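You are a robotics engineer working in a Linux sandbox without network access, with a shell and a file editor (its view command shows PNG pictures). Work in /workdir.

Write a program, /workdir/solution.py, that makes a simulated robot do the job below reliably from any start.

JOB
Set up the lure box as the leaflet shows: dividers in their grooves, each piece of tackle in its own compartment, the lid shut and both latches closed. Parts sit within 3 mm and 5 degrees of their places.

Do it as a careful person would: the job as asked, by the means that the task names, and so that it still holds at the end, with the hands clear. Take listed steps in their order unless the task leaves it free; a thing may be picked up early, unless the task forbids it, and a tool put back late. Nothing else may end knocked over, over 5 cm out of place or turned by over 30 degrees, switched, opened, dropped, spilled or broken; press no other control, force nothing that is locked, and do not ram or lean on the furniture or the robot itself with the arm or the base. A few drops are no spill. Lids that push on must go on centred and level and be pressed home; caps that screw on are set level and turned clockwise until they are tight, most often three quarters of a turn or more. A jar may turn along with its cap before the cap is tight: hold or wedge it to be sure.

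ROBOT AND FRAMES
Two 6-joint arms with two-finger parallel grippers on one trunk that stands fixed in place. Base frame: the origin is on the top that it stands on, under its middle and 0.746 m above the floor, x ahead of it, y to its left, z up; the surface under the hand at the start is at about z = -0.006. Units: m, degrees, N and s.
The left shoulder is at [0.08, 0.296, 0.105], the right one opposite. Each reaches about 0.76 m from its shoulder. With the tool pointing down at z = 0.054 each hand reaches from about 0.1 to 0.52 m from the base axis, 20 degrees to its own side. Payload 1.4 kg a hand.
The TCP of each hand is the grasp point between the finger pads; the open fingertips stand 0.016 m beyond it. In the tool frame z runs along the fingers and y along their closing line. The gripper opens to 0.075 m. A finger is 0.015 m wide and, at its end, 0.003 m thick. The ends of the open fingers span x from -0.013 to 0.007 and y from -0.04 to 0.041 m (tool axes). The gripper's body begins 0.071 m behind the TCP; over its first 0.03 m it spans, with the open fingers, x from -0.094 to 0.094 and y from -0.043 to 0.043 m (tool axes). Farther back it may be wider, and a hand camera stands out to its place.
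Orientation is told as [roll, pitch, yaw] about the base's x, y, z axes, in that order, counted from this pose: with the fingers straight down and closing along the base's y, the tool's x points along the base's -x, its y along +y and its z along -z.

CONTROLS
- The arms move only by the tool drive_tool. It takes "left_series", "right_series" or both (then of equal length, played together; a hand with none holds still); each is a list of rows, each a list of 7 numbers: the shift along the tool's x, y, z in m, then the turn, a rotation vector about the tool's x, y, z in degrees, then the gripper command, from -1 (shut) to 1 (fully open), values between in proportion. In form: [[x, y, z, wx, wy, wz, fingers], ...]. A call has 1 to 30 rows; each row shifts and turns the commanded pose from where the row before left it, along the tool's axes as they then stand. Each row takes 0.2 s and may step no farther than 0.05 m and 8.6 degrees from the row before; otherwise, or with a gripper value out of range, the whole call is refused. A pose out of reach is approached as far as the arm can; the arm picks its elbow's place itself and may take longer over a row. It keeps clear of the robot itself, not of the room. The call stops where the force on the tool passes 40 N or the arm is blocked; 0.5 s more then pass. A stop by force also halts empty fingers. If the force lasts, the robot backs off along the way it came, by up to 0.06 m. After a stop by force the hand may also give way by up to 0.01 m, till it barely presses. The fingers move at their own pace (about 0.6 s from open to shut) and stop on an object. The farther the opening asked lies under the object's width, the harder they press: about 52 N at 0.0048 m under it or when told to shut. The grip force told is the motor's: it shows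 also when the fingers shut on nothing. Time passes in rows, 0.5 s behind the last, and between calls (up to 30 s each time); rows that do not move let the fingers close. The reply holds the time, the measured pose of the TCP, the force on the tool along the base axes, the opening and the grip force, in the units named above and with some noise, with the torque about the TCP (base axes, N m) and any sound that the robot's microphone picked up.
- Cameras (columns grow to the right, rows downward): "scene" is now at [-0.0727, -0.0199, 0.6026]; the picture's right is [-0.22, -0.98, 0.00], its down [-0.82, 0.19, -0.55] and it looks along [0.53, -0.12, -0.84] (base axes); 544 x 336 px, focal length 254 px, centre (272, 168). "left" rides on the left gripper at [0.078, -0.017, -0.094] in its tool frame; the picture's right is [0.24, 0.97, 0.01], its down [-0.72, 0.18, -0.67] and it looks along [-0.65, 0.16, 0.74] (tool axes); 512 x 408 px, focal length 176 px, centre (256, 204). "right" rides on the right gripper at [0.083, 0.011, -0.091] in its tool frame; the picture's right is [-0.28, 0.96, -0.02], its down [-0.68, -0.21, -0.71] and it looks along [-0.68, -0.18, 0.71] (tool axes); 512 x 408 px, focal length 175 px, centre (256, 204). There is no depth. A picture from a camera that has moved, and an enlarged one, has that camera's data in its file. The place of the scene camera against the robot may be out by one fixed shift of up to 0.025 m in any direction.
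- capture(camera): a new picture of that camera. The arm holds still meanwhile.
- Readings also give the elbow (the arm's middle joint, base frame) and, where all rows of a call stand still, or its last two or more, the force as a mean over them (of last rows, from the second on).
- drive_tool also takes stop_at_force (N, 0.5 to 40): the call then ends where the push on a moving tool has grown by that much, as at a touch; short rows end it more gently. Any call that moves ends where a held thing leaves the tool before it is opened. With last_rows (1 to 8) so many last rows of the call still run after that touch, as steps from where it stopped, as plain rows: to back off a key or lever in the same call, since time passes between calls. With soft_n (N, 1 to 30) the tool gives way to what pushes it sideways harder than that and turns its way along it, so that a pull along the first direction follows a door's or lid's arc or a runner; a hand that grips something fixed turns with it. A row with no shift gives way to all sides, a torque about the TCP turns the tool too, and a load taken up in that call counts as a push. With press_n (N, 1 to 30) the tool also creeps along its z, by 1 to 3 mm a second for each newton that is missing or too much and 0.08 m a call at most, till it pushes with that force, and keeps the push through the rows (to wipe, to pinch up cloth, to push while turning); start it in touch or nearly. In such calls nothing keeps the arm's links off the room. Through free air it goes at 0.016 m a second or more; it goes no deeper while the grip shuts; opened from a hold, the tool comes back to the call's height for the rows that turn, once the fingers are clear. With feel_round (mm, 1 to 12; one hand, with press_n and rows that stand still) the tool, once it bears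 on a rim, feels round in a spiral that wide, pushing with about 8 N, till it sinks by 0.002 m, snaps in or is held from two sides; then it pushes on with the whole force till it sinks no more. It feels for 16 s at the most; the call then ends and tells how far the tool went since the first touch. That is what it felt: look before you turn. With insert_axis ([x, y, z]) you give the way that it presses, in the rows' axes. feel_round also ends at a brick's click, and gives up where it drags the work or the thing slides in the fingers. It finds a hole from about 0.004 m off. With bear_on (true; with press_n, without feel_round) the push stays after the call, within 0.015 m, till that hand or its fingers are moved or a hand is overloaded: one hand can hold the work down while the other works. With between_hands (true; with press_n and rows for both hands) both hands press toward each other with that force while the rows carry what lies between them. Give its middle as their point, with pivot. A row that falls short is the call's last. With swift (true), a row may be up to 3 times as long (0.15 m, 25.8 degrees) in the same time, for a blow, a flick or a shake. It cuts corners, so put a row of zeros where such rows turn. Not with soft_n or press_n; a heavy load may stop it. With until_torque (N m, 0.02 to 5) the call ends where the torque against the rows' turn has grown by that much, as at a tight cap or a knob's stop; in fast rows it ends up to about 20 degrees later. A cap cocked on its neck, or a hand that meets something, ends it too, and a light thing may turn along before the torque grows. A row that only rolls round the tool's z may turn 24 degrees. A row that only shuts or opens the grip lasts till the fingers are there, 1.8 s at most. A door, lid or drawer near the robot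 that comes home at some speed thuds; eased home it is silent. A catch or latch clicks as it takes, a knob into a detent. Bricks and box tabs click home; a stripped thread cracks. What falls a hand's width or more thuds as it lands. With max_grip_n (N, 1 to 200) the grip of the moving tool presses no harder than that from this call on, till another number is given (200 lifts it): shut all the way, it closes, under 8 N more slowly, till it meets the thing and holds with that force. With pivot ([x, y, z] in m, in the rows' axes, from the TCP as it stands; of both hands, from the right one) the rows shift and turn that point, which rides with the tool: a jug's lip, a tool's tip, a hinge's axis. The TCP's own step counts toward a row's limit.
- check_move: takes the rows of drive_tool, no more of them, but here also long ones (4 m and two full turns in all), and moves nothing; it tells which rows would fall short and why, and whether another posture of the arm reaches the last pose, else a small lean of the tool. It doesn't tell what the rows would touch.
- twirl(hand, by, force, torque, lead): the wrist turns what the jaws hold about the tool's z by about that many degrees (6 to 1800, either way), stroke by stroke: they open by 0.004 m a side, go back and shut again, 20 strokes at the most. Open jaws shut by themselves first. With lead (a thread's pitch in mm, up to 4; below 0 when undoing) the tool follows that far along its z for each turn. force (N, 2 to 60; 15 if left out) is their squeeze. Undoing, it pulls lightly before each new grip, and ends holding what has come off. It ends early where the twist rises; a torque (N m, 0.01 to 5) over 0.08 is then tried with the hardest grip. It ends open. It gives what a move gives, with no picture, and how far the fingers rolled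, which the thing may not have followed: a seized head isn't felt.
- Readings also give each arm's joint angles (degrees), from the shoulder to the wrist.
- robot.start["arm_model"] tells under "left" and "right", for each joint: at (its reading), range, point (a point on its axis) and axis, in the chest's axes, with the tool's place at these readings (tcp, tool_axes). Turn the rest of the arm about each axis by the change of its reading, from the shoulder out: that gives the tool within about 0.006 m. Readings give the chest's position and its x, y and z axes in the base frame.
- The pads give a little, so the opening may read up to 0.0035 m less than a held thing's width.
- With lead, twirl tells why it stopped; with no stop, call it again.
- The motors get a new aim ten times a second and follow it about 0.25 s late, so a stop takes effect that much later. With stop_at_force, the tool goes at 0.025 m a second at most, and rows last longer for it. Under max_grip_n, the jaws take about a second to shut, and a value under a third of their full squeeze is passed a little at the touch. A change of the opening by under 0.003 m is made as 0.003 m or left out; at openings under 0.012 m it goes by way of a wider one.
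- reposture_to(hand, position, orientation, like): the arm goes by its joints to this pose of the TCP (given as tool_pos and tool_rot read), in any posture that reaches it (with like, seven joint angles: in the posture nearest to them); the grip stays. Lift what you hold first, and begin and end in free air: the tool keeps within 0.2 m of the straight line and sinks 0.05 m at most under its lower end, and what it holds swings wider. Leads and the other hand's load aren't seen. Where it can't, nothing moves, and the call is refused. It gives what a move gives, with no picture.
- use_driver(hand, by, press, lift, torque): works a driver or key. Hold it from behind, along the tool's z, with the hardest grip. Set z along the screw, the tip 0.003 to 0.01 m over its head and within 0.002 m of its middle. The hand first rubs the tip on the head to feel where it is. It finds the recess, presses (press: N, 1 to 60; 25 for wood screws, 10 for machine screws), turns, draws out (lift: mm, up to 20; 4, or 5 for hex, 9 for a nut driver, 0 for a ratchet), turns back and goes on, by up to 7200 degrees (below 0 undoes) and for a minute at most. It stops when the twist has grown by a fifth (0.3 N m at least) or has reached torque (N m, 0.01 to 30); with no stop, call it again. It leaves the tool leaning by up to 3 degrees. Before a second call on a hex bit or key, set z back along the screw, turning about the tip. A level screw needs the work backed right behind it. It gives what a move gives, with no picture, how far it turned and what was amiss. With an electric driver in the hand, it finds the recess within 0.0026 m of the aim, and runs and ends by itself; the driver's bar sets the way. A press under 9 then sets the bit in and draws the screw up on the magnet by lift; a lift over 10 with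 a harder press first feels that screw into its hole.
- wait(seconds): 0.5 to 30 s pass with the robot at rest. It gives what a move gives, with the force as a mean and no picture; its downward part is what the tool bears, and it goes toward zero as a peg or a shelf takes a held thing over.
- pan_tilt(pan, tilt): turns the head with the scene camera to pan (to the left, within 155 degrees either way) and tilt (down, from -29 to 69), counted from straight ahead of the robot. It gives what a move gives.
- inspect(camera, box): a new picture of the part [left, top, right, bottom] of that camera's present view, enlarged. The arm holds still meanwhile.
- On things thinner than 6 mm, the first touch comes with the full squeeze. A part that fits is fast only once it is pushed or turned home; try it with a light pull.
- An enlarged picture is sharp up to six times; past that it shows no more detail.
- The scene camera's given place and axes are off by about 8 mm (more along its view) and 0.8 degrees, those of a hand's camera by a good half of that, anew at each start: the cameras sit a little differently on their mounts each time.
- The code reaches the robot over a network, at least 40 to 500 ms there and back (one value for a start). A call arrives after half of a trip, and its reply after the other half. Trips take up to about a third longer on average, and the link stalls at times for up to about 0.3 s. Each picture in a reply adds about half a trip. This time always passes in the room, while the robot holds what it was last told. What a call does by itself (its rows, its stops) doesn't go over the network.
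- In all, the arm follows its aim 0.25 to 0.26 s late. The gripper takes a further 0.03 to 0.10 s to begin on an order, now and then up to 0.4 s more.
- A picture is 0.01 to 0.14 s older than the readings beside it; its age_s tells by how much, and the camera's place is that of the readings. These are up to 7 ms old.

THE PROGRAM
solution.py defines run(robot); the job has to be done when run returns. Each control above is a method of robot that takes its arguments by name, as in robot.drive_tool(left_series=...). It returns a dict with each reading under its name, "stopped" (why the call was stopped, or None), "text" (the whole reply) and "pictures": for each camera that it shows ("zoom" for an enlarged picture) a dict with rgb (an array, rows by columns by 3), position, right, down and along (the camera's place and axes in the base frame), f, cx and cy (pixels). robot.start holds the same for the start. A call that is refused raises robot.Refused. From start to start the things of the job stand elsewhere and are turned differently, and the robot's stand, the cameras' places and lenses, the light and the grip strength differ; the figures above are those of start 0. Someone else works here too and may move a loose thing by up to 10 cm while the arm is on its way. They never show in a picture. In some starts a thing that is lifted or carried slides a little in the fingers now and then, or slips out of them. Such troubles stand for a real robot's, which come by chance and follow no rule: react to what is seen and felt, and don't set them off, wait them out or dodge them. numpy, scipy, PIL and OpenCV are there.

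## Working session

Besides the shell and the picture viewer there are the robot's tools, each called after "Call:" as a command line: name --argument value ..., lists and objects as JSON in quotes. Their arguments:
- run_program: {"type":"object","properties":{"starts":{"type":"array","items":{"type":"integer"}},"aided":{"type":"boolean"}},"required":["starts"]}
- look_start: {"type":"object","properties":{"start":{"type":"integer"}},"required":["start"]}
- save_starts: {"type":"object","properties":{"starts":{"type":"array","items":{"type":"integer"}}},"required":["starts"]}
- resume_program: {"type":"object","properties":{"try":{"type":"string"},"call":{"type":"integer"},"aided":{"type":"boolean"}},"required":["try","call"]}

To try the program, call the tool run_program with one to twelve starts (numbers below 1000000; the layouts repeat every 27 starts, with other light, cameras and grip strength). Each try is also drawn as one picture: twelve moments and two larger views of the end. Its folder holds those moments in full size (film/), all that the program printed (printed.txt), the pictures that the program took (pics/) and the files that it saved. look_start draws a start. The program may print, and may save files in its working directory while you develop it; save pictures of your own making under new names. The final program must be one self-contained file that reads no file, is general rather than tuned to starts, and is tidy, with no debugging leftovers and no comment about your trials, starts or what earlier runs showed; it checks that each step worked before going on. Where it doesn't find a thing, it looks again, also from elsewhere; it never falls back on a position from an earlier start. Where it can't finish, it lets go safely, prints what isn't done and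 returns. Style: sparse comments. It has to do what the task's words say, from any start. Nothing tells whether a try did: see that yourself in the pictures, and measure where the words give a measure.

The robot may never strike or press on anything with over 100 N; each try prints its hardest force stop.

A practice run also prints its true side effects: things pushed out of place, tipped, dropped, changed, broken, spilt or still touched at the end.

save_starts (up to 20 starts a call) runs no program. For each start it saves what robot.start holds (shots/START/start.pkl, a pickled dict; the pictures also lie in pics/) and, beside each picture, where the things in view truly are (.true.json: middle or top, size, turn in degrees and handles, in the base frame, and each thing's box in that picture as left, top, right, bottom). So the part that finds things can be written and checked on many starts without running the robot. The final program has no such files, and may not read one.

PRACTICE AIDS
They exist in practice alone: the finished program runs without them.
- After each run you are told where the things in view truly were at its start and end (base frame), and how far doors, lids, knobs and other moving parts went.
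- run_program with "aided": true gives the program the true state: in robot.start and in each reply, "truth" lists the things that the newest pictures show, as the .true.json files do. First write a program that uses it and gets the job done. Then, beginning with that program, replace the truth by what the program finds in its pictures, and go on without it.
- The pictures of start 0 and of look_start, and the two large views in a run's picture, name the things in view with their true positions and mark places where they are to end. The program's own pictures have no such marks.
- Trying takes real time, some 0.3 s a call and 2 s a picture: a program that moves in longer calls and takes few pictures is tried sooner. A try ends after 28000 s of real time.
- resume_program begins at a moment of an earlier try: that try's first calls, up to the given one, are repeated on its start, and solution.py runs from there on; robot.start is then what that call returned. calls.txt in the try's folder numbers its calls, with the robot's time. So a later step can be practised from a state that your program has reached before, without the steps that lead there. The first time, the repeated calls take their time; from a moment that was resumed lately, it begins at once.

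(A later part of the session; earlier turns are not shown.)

Call:
run_program --starts '[114,111,121]' --aided true

```text
start 114: the program ran to its end; ended at 346 s after 191 calls; force stops 0; side effects: none; picture: runs/030_start114/film.png
truly, at the start (base frame, m): lure box middle [0.347, -0.108, 0.018], turned -54.0 degrees; divider middle [0.31, -0.347, 0.021], turned -42.0 degrees; divider middle [0.342, -0.362, 0.021], turned -43.0 degrees; divider middle [0.369, -0.384, 0.021], turned -42.0 degrees; divider middle [0.386, -0.415, 0.021], turned -42.0 degrees; divider middle [0.412, -0.438, 0.021], turned -42.0 degrees; divider middle [0.437, -0.461, 0.021], turned -42.0 degrees; split shot tub middle [0.268, -0.313, 0.009], turned -9.0 degrees; round bobber middle [0.491, -0.284, 0.012], turned -109.0 degrees; swivel tub middle [0.584, -0.21, 0.009], turned -110.0 degrees; leader spool middle [0.203, -0.239, 0.004], turned -19.0 degrees; small crankbait middle [0.181, -0.008, 0.004], turned -124.0 degrees; small crankbait middle [0.11, 0.08, 0.004], turned -49.0 degrees; small crankbait middle [0.161, 0.169, 0.004], turned 133.0 degrees; right lure box latch middle [0.307, -0.228, 0.023], turned to 70.0 degrees (shut 0.0, open 70.0); divider block middle [0.373, -0.403, 0.004], turned -42.0 degrees
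truly, at the end (base frame, m): lure box middle [0.376, -0.087, 0.018], turned -55.0 degrees; divider middle [0.31, -0.347, 0.021], turned -42.0 degrees; divider middle [0.342, -0.362, 0.021], turned -43.0 degrees; divider middle [0.369, -0.384, 0.021], turned -42.0 degrees; divider middle [0.386, -0.415, 0.021], turned -42.0 degrees; divider middle [0.412, -0.438, 0.021], turned -42.0 degrees; divider middle [0.437, -0.461, 0.021], turned -42.0 degrees; round bobber middle [0.542, -0.447, 0.012], turned -143.0 degrees; split shot tub middle [0.268, -0.313, 0.009], turned -9.0 degrees; round bobber middle [0.491, -0.284, 0.012], turned -109.0 degrees; swivel tub middle [0.584, -0.21, 0.009], turned -110.0 degrees; leader spool middle [0.203, -0.239, 0.004], turned -19.0 degrees
truly, parts that move: right lure box latch turns from 0 (shut) to 70 (open) degrees: 70 at the start, -0 to 70 on the way, -0 at the end; lure box lid turns from 0 (shut) to 130 (open) degrees: 130 at the start, -0 to 130 on the way, -0 at the end; left lure box latch turns from 0 (shut) to 70 (open) degrees: 70 at the start, -0 to 70 on the way, 0 at the end
BAD ['close the left latch: the lure box is not to be seen'] 276 21 901

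start 111: the program ran to its end; ended at 238 s after 164 calls; force stops 0; side effects: none; picture: runs/030_start111/film.png
truly, at the start (base frame, m): lure box middle [0.283, -0.231, 0.013], turned -51.0 degrees; divider middle [0.448, -0.416, 0.016], turned -81.0 degrees; divider middle [0.453, -0.449, 0.016], turned -81.0 degrees; divider middle [0.458, -0.483, 0.016], turned -81.0 degrees; divider middle [0.464, -0.516, 0.016], turned -81.0 degrees; divider middle [0.469, -0.55, 0.016], turned -81.0 degrees; divider middle [0.474, -0.584, 0.016], turned -81.0 degrees; round bobber middle [0.392, -0.639, 0.008], turned -142.0 degrees; split shot tub middle [0.552, -0.3, 0.005], turned -69.0 degrees; round bobber middle [0.341, -0.504, 0.008], turned 103.0 degrees; swivel tub middle [0.536, -0.37, 0.005], turned -95.0 degrees; leader spool middle [0.205, -0.414, 0.0], turned -63.0 degrees; small crankbait middle [0.207, 0.116, 0.0], turned 14.0 degrees; small crankbait middle [-0.014, -0.222, 0.0], turned 146.0 degrees; small crankbait middle [0.097, -0.08, 0.0], turned -163.0 degrees; right lure box latch middle [0.25, -0.354, 0.019], turned to 70.0 degrees (shut 0.0, open 70.0)
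truly, at the end (base frame, m): lure box middle [0.284, -0.23, 0.013], turned -51.0 degrees; divider middle [0.448, -0.416, 0.016], turned -81.0 degrees; divider middle [0.453, -0.449, 0.016], turned -81.0 degrees; round bobber middle [0.341, -0.504, 0.008], turned 103.0 degrees; leader spool middle [0.205, -0.414, 0.0], turned -63.0 degrees
truly, parts that move: right lure box latch turns from 0 (shut) to 70 (open) degrees: 70 at the start, 7.8 to 70 on the way, 7.8 at the end; left lure box latch turns from 0 (shut) to 70 (open) degrees: 70 at the start, 70 to 70 on the way, 70 at the end; lure box lid turns from 0 (shut) to 130 (open) degrees: 130 at the start, 100.3 to 130 on the way, 100.3 at the end
BAD ['close the left latch: there is no free way for the right arm', 'close the right latch: the lure box is not to be seen'] 202 27 848

start 121: the program ran to its end; ended at 405 s after 294 calls; force stops 0; side effects: none; picture: runs/030_start121/film.png
truly, at the start (base frame, m): lure box middle [0.312, -0.281, 0.022], turned -93.0 degrees; divider middle [0.099, -0.456, 0.025], turned -113.0 degrees; divider middle [0.085, -0.487, 0.025], turned -113.0 degrees; divider middle [0.072, -0.519, 0.025], turned -113.0 degrees; divider middle [0.058, -0.55, 0.025], turned -113.0 degrees; divider middle [0.045, -0.581, 0.025], turned -113.0 degrees; divider middle [0.031, -0.612, 0.025], turned -113.0 degrees; round bobber middle [0.44, -0.44, 0.017], turned -3.0 degrees; split shot tub middle [0.362, -0.509, 0.014], turned 66.0 degrees; swivel tub middle [0.2, -0.08, 0.014], turned 85.0 degrees; leader spool middle [0.258, -0.509, 0.009], turned -5.0 degrees; small crankbait middle [0.336, -0.091, 0.009], turned -166.0 degrees; small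 crankbait middle [0.131, -0.19, 0.009], turned 41.0 degrees; small crankbait middle [0.254, 0.047, 0.009], turned 117.0 degrees; lure box lid middle [0.459, -0.289, 0.111], turned to 130.0 degrees (shut 0.0, open 130.0); lead weight middle [0.385, 0.264, 0.011], turned -127.0 degrees
truly, at the end (base frame, m): lure box middle [0.361, -0.282, 0.022], turned -88.0 degrees; round bobber middle [0.44, -0.44, 0.017], turned -3.0 degrees; split shot tub middle [0.362, -0.509, 0.014], turned 66.0 degrees; round bobber middle [0.195, -0.445, 0.017], turned 80.0 degrees; leader spool middle [0.258, -0.509, 0.009], turned -5.0 degrees; small crankbait middle [0.336, -0.091, 0.009], turned -166.0 degrees; lead weight middle [0.385, 0.264, 0.011], turned -127.0 degrees; brass rattle middle [0.33, 0.346, 0.011], turned -50.0 degrees; lead weight middle [0.368, 0.374, 0.011], turned -64.0 degrees; lead weight middle [0.343, 0.38, 0.011], turned -96.0 degrees; slotted block middle [0.335, 0.204, 0.009], turned -120.0 degrees; pine post middle [-0.446, -0.578, 0.017], turned 176.0 degrees
truly, parts that move: lure box lid turns from 0 (shut) to 130 (open) degrees: 130 at the start, -0 to 130 on the way, -0 at the end; right lure box latch turns from 0 (shut) to 70 (open) degrees: 70 at the start, 70 to 70 on the way, 70 at the end; left lure box latch turns from 0 (shut) to 70 (open) degrees: 70 at the start, 70 to 70 on the way, 70 at the end
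BAD ['shut the lid: the lure box is not to be seen', 'close the left latch: the lure box is not to be seen', 'close the right latch: the lure box is not to be seen'] 319 50 943
```

```bash
cd /workdir && wc -l dev/p*_*.py && ls runs | tail -20
```

```text
   171 dev/p0_core.py
    92 dev/p1_body.py
    99 dev/p2_see.py
   150 dev/p3_lines.py
   406 dev/p4_rig.py
   197 dev/p5_find.py
    84 dev/p5_match.py
   325 dev/p6_scene.py
   226 dev/p7_plan.py
   591 dev/p8_job.py
  2341 total
023_start114
023_start119
024_start114
024_start119
025_start114
026_start109
027_start114
028_start108
028_start119
029_start108
029_start110
029_start112
029_start114
029_start115
029_start116
029_start117
029_start118
030_start111
030_start114
030_start121
```

```bash
cd /workdir && cat dev/p0_core.py dev/p1_body.py dev/p2_see.py
```

```text
"""Stocks the lure box as its leaflet shows, then shuts the lid and both latches."""
import copy
import itertools
import re
from collections import namedtuple

import cv2
import numpy as np
from scipy import ndimage
from scipy.spatial import ConvexHull
from scipy.spatial.transform import Rotation

rad, deg, norm = np.radians, np.degrees, np.linalg.norm
UP = np.array([0.0, 0.0, 1.0])
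DOWN = np.diag([-1.0, 1.0, -1.0])


# ---------------------------------------------------------------- geometry

def rot(v):
    return cv2.Rodrigues(np.asarray(v, float))[0]


def rotvec(R):
    return Rotation.from_matrix(R).as_rotvec()


def rx(a):
    return rot([rad(a), 0, 0])


def ry(a):
    return rot([0, rad(a), 0])


def rz(a):
    return rot([0, 0, rad(a)])


def unit(v):
    v = np.asarray(v, float)
    return v / (norm(v, axis=-1, keepdims=True) + 1e-12)


def wrap(a, period=360.0):
    return (a + period / 2) % period - period / 2


def pose(p=(0, 0, 0), R=None):
    T = np.eye(4)
    T[:3, 3] = p
    if R is not None:
        T[:3, :3] = R
    return T


def inv(T):
    return pose(-T[:3, :3].T @ T[:3, 3], T[:3, :3].T)


def apply(T, p):
    return np.asarray(p, float) @ T[:3, :3].T + T[:3, 3]


def shifted(T, d):
    return pose(T[:3, 3] + d, T[:3, :3])


def nudged(T, x):
    """T shifted by x[:3] and turned about its own origin by x[3:], both in the outer axes."""
    return pose(T[:3, 3] + x[:3], rot(x[3:6]) @ T[:3, :3])


def gap(A, B):
    """The nudge that takes A to B."""
    return np.r_[B[:3, 3] - A[:3, 3], rotvec(B[:3, :3] @ A[:3, :3].T)]


def apart(A, B):
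    """The distance between two poses, with a turn counted as its way at 5 cm from the axis."""
    return norm(gap(A, B) * [1, 1, 1, 0.05, 0.05, 0.05])


def yaw_of(T):
    return deg(np.arctan2(T[1, 0], T[0, 0]))


# ---------------------------------------------------------------- kinematics

ARM_BASE = {'left': np.array([0.06, 0.3, 0.105]), 'right': np.array([0.06, -0.3, 0.105])}
SHOULDER, UPPER, FORE, FORE_BEND, WRIST = 0.02, 0.26403, 0.25225, 13.75, 0.074
FLANGE = np.array([0.044, 0.0, 0.1663])
Q_LOW = np.array([-148.0, -88, 2, -88, -88, -118])
Q_HIGH = np.array([148.0, 118, 175, 88, 88, 118])


def chain(side, q):
    """The tool's pose, and a point on each joint's axis with that axis."""
    Z = rz(q[0])
    out, across = Z[:, 0], Z[:, 1]

    def link(a):
        return np.sin(rad(a)) * out + np.cos(rad(a)) * UP

    shoulder = ARM_BASE[side] + SHOULDER * out
    elbow = shoulder + UPPER * link(q[1])
    wrist = elbow + FORE * link(q[1] + q[2] - FORE_BEND)
    knuckle = wrist + WRIST * link(q[1] + q[2] + q[3])
    R4 = Z @ ry(q[1] + q[2] + q[3])
    R = R4 @ rx(q[4]) @ rz(q[5])
    points = np.array([ARM_BASE[side], shoulder, elbow, wrist, knuckle, knuckle])
    axes = np.array([UP, across, across, across, R4[:, 0], R[:, 2]])
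    return pose(knuckle + R @ FLANGE, R), points, axes


def fk(side, q):
    return chain(side, q)[0]


def ik(side, T):
    """Joint angles for a tool pose, or None where the arm is too short."""
    R = T[:3, :3]
    k = T[:3, 3] - R @ FLANGE - ARM_BASE[side]
    q0 = deg(np.arctan2(k[1], k[0]))
    L = rz(-q0) @ R
    pitch = deg(np.arctan2(L[0, 2], L[2, 2])) % 360
    M = ry(-pitch) @ L
    r = np.hypot(k[0], k[1]) - SHOULDER - WRIST * np.sin(rad(pitch))
    h = k[2] - WRIST * np.cos(rad(pitch))
    c = (r * r + h * h - UPPER ** 2 - FORE ** 2) / (2 * UPPER * FORE)
    if abs(c) > 1:
        return None
    bend = np.arccos(c)
    q1 = deg(np.arctan2(r, h) - np.arctan2(FORE * np.sin(bend), UPPER + FORE * c))
    q2 = deg(bend) + FORE_BEND
    return np.array([q0, q1, q2, pitch - q1 - q2, deg(np.arctan2(-M[1, 2], M[2, 2])),
                     deg(np.arctan2(-M[0, 1], M[0, 0]))])


def read_pose(reply, side):
    a = reply[side + '_tool_rot']
    return pose(reply[side + '_tool_pos'], rz(a[2]) @ ry(a[1]) @ rx(a[0]) @ DOWN)


def jacobian(side, q):
    """The tool's nudge for a degree of each joint."""
    T, points, axes = chain(side, q)
    return rad(np.vstack([np.cross(axes, T[:3, 3] - points).T, axes.T]))


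def joints_near(side, q, T, doubt):
    """Joint angles within about doubt of q that fit the tool's reading T."""
    weight = 1 / np.array([0.0001] * 3 + [0.001] * 3)
    J = jacobian(side, q) * weight[:, None]
    return q + np.linalg.solve(J.T @ J + np.eye(6) / doubt ** 2, J.T @ (weight * gap(fk(side, q), T)))


def read_joints(reply, side):
    q = np.array(reply[side + '_joint angles'])[[0, 1, 3, 4, 5, 6]] - [0, 0, 0, 0, 90, 0]
    if side == 'left':
        q *= [-1, 1, 1, 1, -1, -1]
    return joints_near(side, q, read_pose(reply, side), 0.04)


def weight_torques(side, q):
    T, points, axes = chain(side, q)
    middles = np.vstack([(points[1:4] + points[2:5]) / 2, points[4], apply(T, [-0.04, 0, -0.1])])
    weights = 9.81 * np.array([1.2, 1.0, 0.45, 0.4, 0.8]) * (np.arange(1, 6) >= np.arange(6)[:, None])
    lever = weights @ middles - weights.sum(1)[:, None] * points
    return lever[:, 0] * axes[:, 1] - lever[:, 1] * axes[:, 0]


# ---------------------------------------------------------------- solids: blocks, and balls (x, y, z, radius)

def beads(a, b, n):
    return np.linspace(np.array(a, float), np.array(b, float), n)


def moved(T, balls):
    return np.c_[apply(T, balls[:, :3]), balls[:, 3]]


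def block(T, lo, hi, rounding=0.0):
    """The span from lo to hi in the frame T; its upright edges may be rounded."""
    lo, hi = np.array(lo, float), np.array(hi, float)
    return T @ pose((lo + hi) / 2), (hi - lo) / 2, rounding


def drum(T, radius, bottom, top):
    return block(T, [-radius, -radius, bottom], [radius, radius, top], radius)


def around(balls):
    """A block that holds these balls."""
    middle = balls[:, :3].mean(0)
    axes = np.linalg.svd(balls[:, :3] - middle)[2].T
    local = (balls[:, :3] - middle) @ axes
    return block(pose(middle, axes), (local - balls[:, 3:]).min(0), (local + balls[:, 3:]).max(0))


def corners(b):
    return apply(b[0], b[1] * np.array([[i, j, k] for i in (-1, 1) for j in (-1, 1) for k in (-1, 1)]))


class Solids:
    def __init__(self, blocks):
        self.blocks = list(blocks)
        self.T, self.half, self.rounding = (np.array([b[k] for b in blocks]) for k in range(3))

    def distances(self, P, pick=slice(None)):
        T, half, r = self.T[pick], self.half[pick], self.rounding[pick, None]
        d = np.abs((P[None] - T[:, None, :3, 3]) @ T[:, :3, :3]) - half[:, None]
        x, y, z = d[..., 0] + r, d[..., 1] + r, d[..., 2]
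        flat = np.hypot(np.maximum(x, 0), np.maximum(y, 0)) + np.minimum(np.maximum(x, y), 0) - r
        return np.hypot(np.maximum(flat, 0), np.maximum(z, 0)) + np.minimum(np.maximum(flat, z), 0)

    def clearance(self, balls, most=0.05):
        """The least distance to any of the balls, counted up to most."""
        middle = balls[:, :3].mean(0)
        size = (norm(balls[:, :3] - middle, axis=1) + balls[:, 3]).max()
        near = self.distances(middle[None])[:, 0] < size + most
        return min(most, (self.distances(balls[:, :3], near) - balls[:, 3]).min()) if near.any() else most


# ---------------------------------------------------------------- the robot's body

OPEN, TIP = 0.075, 0.0163


def finger_balls():
    """One finger, its pad in the plane y = 0: a triangle that thickens towards the hand."""
    z, back, front, thick = np.array([[-60, -50, -40, -20, -10, 0, 16], [-94, -66, -50, -33, -27, -20, -5],
                                      [12.5, 11.7, 11, 9.4, 8.7, 8, 6], [23, 22, 18, 10.5, 6.5, 4.3, 2.4]]) / 1000
    rows = []
    for h in np.array([15, 11, 7, 3, -1, -5, -10, -15, -21, -28, -37, -48]) / 1000:
        r = np.interp(h, z, thick) / 2
        rows.append(beads([np.interp(h, z, back) + r, r, h, r], [np.interp(h, z, front) - r, r, h, r], 3 + int(h < 5)))
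    return np.vstack(rows)


FINGER = finger_balls()
HEEL = beads([-0.088, 0.012, -0.069, 0.012], [0.002, 0.012, -0.069, 0.012], 6)
PALM = np.array([[x, y, -0.086, 0.018] for x in (-0.081, -0.056, -0.032, -0.007) for y in (-0.029, 0, 0.029)])
BARREL = beads([-0.044, 0, -0.115, 0.032], [-0.044, 0, -0.19, 0.032], 4)
STALK = {side: np.vstack([beads([0, 0, -0.125, 0.012], [0.09, y, -0.107, 0.012], 5), [0.09, y, -0.105, 0.026]])
         for side, y in (('left', -0.016), ('right', 0.016))}
MAST = [drum(pose(), 0.053, -0.02, 0.04), drum(pose(), 0.042, 0, 0.095), drum(pose([0, 0, 0.08], ry(-19.5)), 0.02, 0, 0.48)]
FRAME = MAST + [block(pose(p * [1, 1, 0]), [-0.042, -0.107, -0.02], [0.039, 0.107, 0.009]) for p in ARM_BASE.values()] + [
    drum(pose(p * [1, 1, 0]), 0.04, 0, 0.13) for p in ARM_BASE.values()]


def hand_parts(side, width):
    finger, heel, flip = FINGER + [0, width / 2, 0, 0], HEEL + [0, width / 2, 0, 0], [1, -1, 1, 1]
    return [finger, finger * flip, heel, heel * flip, PALM, BARREL, STALK[side]]


def link_parts(side, q, stand):
    """The tool's pose, and the wrist, forearm and upper arm."""
    T, (_, shoulder, elbow, wrist, knuckle, _), axes = chain(side, q)
    crook = elbow + 0.06 * rot(rad(FORE_BEND - 90) * axes[1]) @ unit(wrist - elbow)
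    joint = np.array([[*wrist, 0.045], [*knuckle, 0.04], [*(knuckle - 0.06 * axes[4]), 0.042]])
    parts = [joint, beads([*crook, 0.05], [*wrist, 0.036], 7), beads([*shoulder, 0.042], [*elbow, 0.048], 7)]
    return stand @ T, [moved(stand, part) for part in parts]

# ---------------------------------------------------------------- pictures

def camera_pose(pic):
    U, _, V = np.linalg.svd(np.array([pic['right'], pic['down'], pic['along']]).T)
    return pose(pic['position'], U @ V)


def sample(image, uv):
    uv = np.asarray(uv, np.float32)
    flat = uv.reshape(-1, 2)
    n = len(flat)
    grid = np.resize(flat, (n // 1024 + 1, 1024, 2)) if n > 1024 else np.resize(flat, (1, n + 1, 2))
    out = cv2.remap(image, grid, None, cv2.INTER_LINEAR, borderMode=cv2.BORDER_REPLICATE)
    return out.reshape(-1, *image.shape[2:])[:n].reshape(uv.shape[:-1] + image.shape[2:])


class View:
    """A picture, the best guess of its camera's pose, and a mask of what hides the scene."""

    def __init__(self, pic, T):
        self.rgb = np.asarray(pic['rgb'], np.float32)
        self.grey = cv2.cvtColor(self.rgb, cv2.COLOR_RGB2GRAY)
        self.logs = np.log(cv2.GaussianBlur(self.rgb, (0, 0), 0.6) + 40)
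        self.f, self.c, self.T = pic['f'], np.array([pic['cx'], pic['cy']]) - 0.5, T
        self.size = np.array(self.grey.shape[::-1])
        self.hidden, self.layers, self.white = np.zeros(self.grey.shape, np.uint8), {}, None

    def pixels(self, C):
        return self.c + self.f * C[..., :2] / np.maximum(C[..., 2:], 1e-3)

    def project(self, P):
        return self.pixels(apply(inv(self.T), P))

    def rays(self, uv):
        xy = (np.asarray(uv, float) - self.c) / self.f
        return unit(np.concatenate([xy, np.ones_like(xy[..., :1])], -1)) @ self.T[:3, :3].T

    def on_level(self, uv, z):
        d = self.rays(uv)
        return self.T[:3, 3] + d * (z - self.T[2, 3]) / np.minimum(d[..., 2:], -1e-3)

    def inside(self, uv, margin=0):
        return ((uv >= margin) & (uv <= self.size - 1 - margin)).all(-1)

    def shows(self, uv, margin=0):
        return self.inside(uv, margin) & (sample(self.hidden, uv) == 0)

    def paint(self, mask, points, grow=0.0):
        """Fills the outline of a convex solid given by points or balls."""
        points = np.asarray(points, float)
        C = apply(inv(self.T), points[:, :3])
        radius = grow + (points[:, 3] if points.shape[1] > 3 else np.zeros(len(C)))
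        if radius.any():
            C = (C[:, None] + radius[:, None, None] * STAR).reshape(-1, 3)
        front = C[:, 2] > 0.01
        if not front.any():
            return mask
        if not front.all():
            a, b = C[front][::max(1, front.sum() // 24), None], C[~front][None, ::max(1, (~front).sum() // 24)]
            cut = a + (b - a) * (a[..., 2:] - 0.01) / (a[..., 2:] - b[..., 2:])
            C = np.vstack([C[front], cut.reshape(-1, 3)])
        hull = cv2.convexHull(np.clip(self.pixels(C), -2e6, 2e6).astype(np.float32))
        return cv2.fillConvexPoly(mask, np.round(hull).astype(np.int32), 255)

    def hide(self, points, grow=0.0):
        self.paint(self.hidden, points, grow)

    def cropped(self, balls):
        """The part of the view around these balls."""
        left, top, w, h = cv2.boundingRect(self.paint(np.zeros_like(self.hidden), balls))
        part, view = np.s_[top:top + h + 8, left:left + w + 8], copy.copy(self)
        view.rgb, view.grey, view.logs, view.hidden = (image[part].copy() for image in (self.rgb, self.grey, self.logs, self.hidden))
        view.c, view.size, view.layers = self.c - [left, top], np.array(view.grey.shape[::-1]), {}
        return view

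    def without(self, solids):
        view = copy.copy(self)
        view.hidden = self.hidden.copy()
        for solid in solids:
            view.hide(corners(solid))
        return view


STAR = unit([[i, j, k] for i in (-1, 0, 1) for j in (-1, 0, 1) for k in (-1, 0, 1) if i or j or k])


def behind(P, eye, blocks):
    """Which points have one of the blocks between them and the eye."""
    hit = np.zeros(len(P), bool)
    for T, half, _ in blocks:
        I = inv(T)
        e = apply(I, eye)
        d = apply(I, P) - e + 1e-12
        a, b = (-half - e) / d, (half - e) / d
        near, far = np.minimum(a, b).max(1), np.maximum(a, b).min(1)
        hit |= (near < far) & (near < 1) & (far > 0)
    return hit
```

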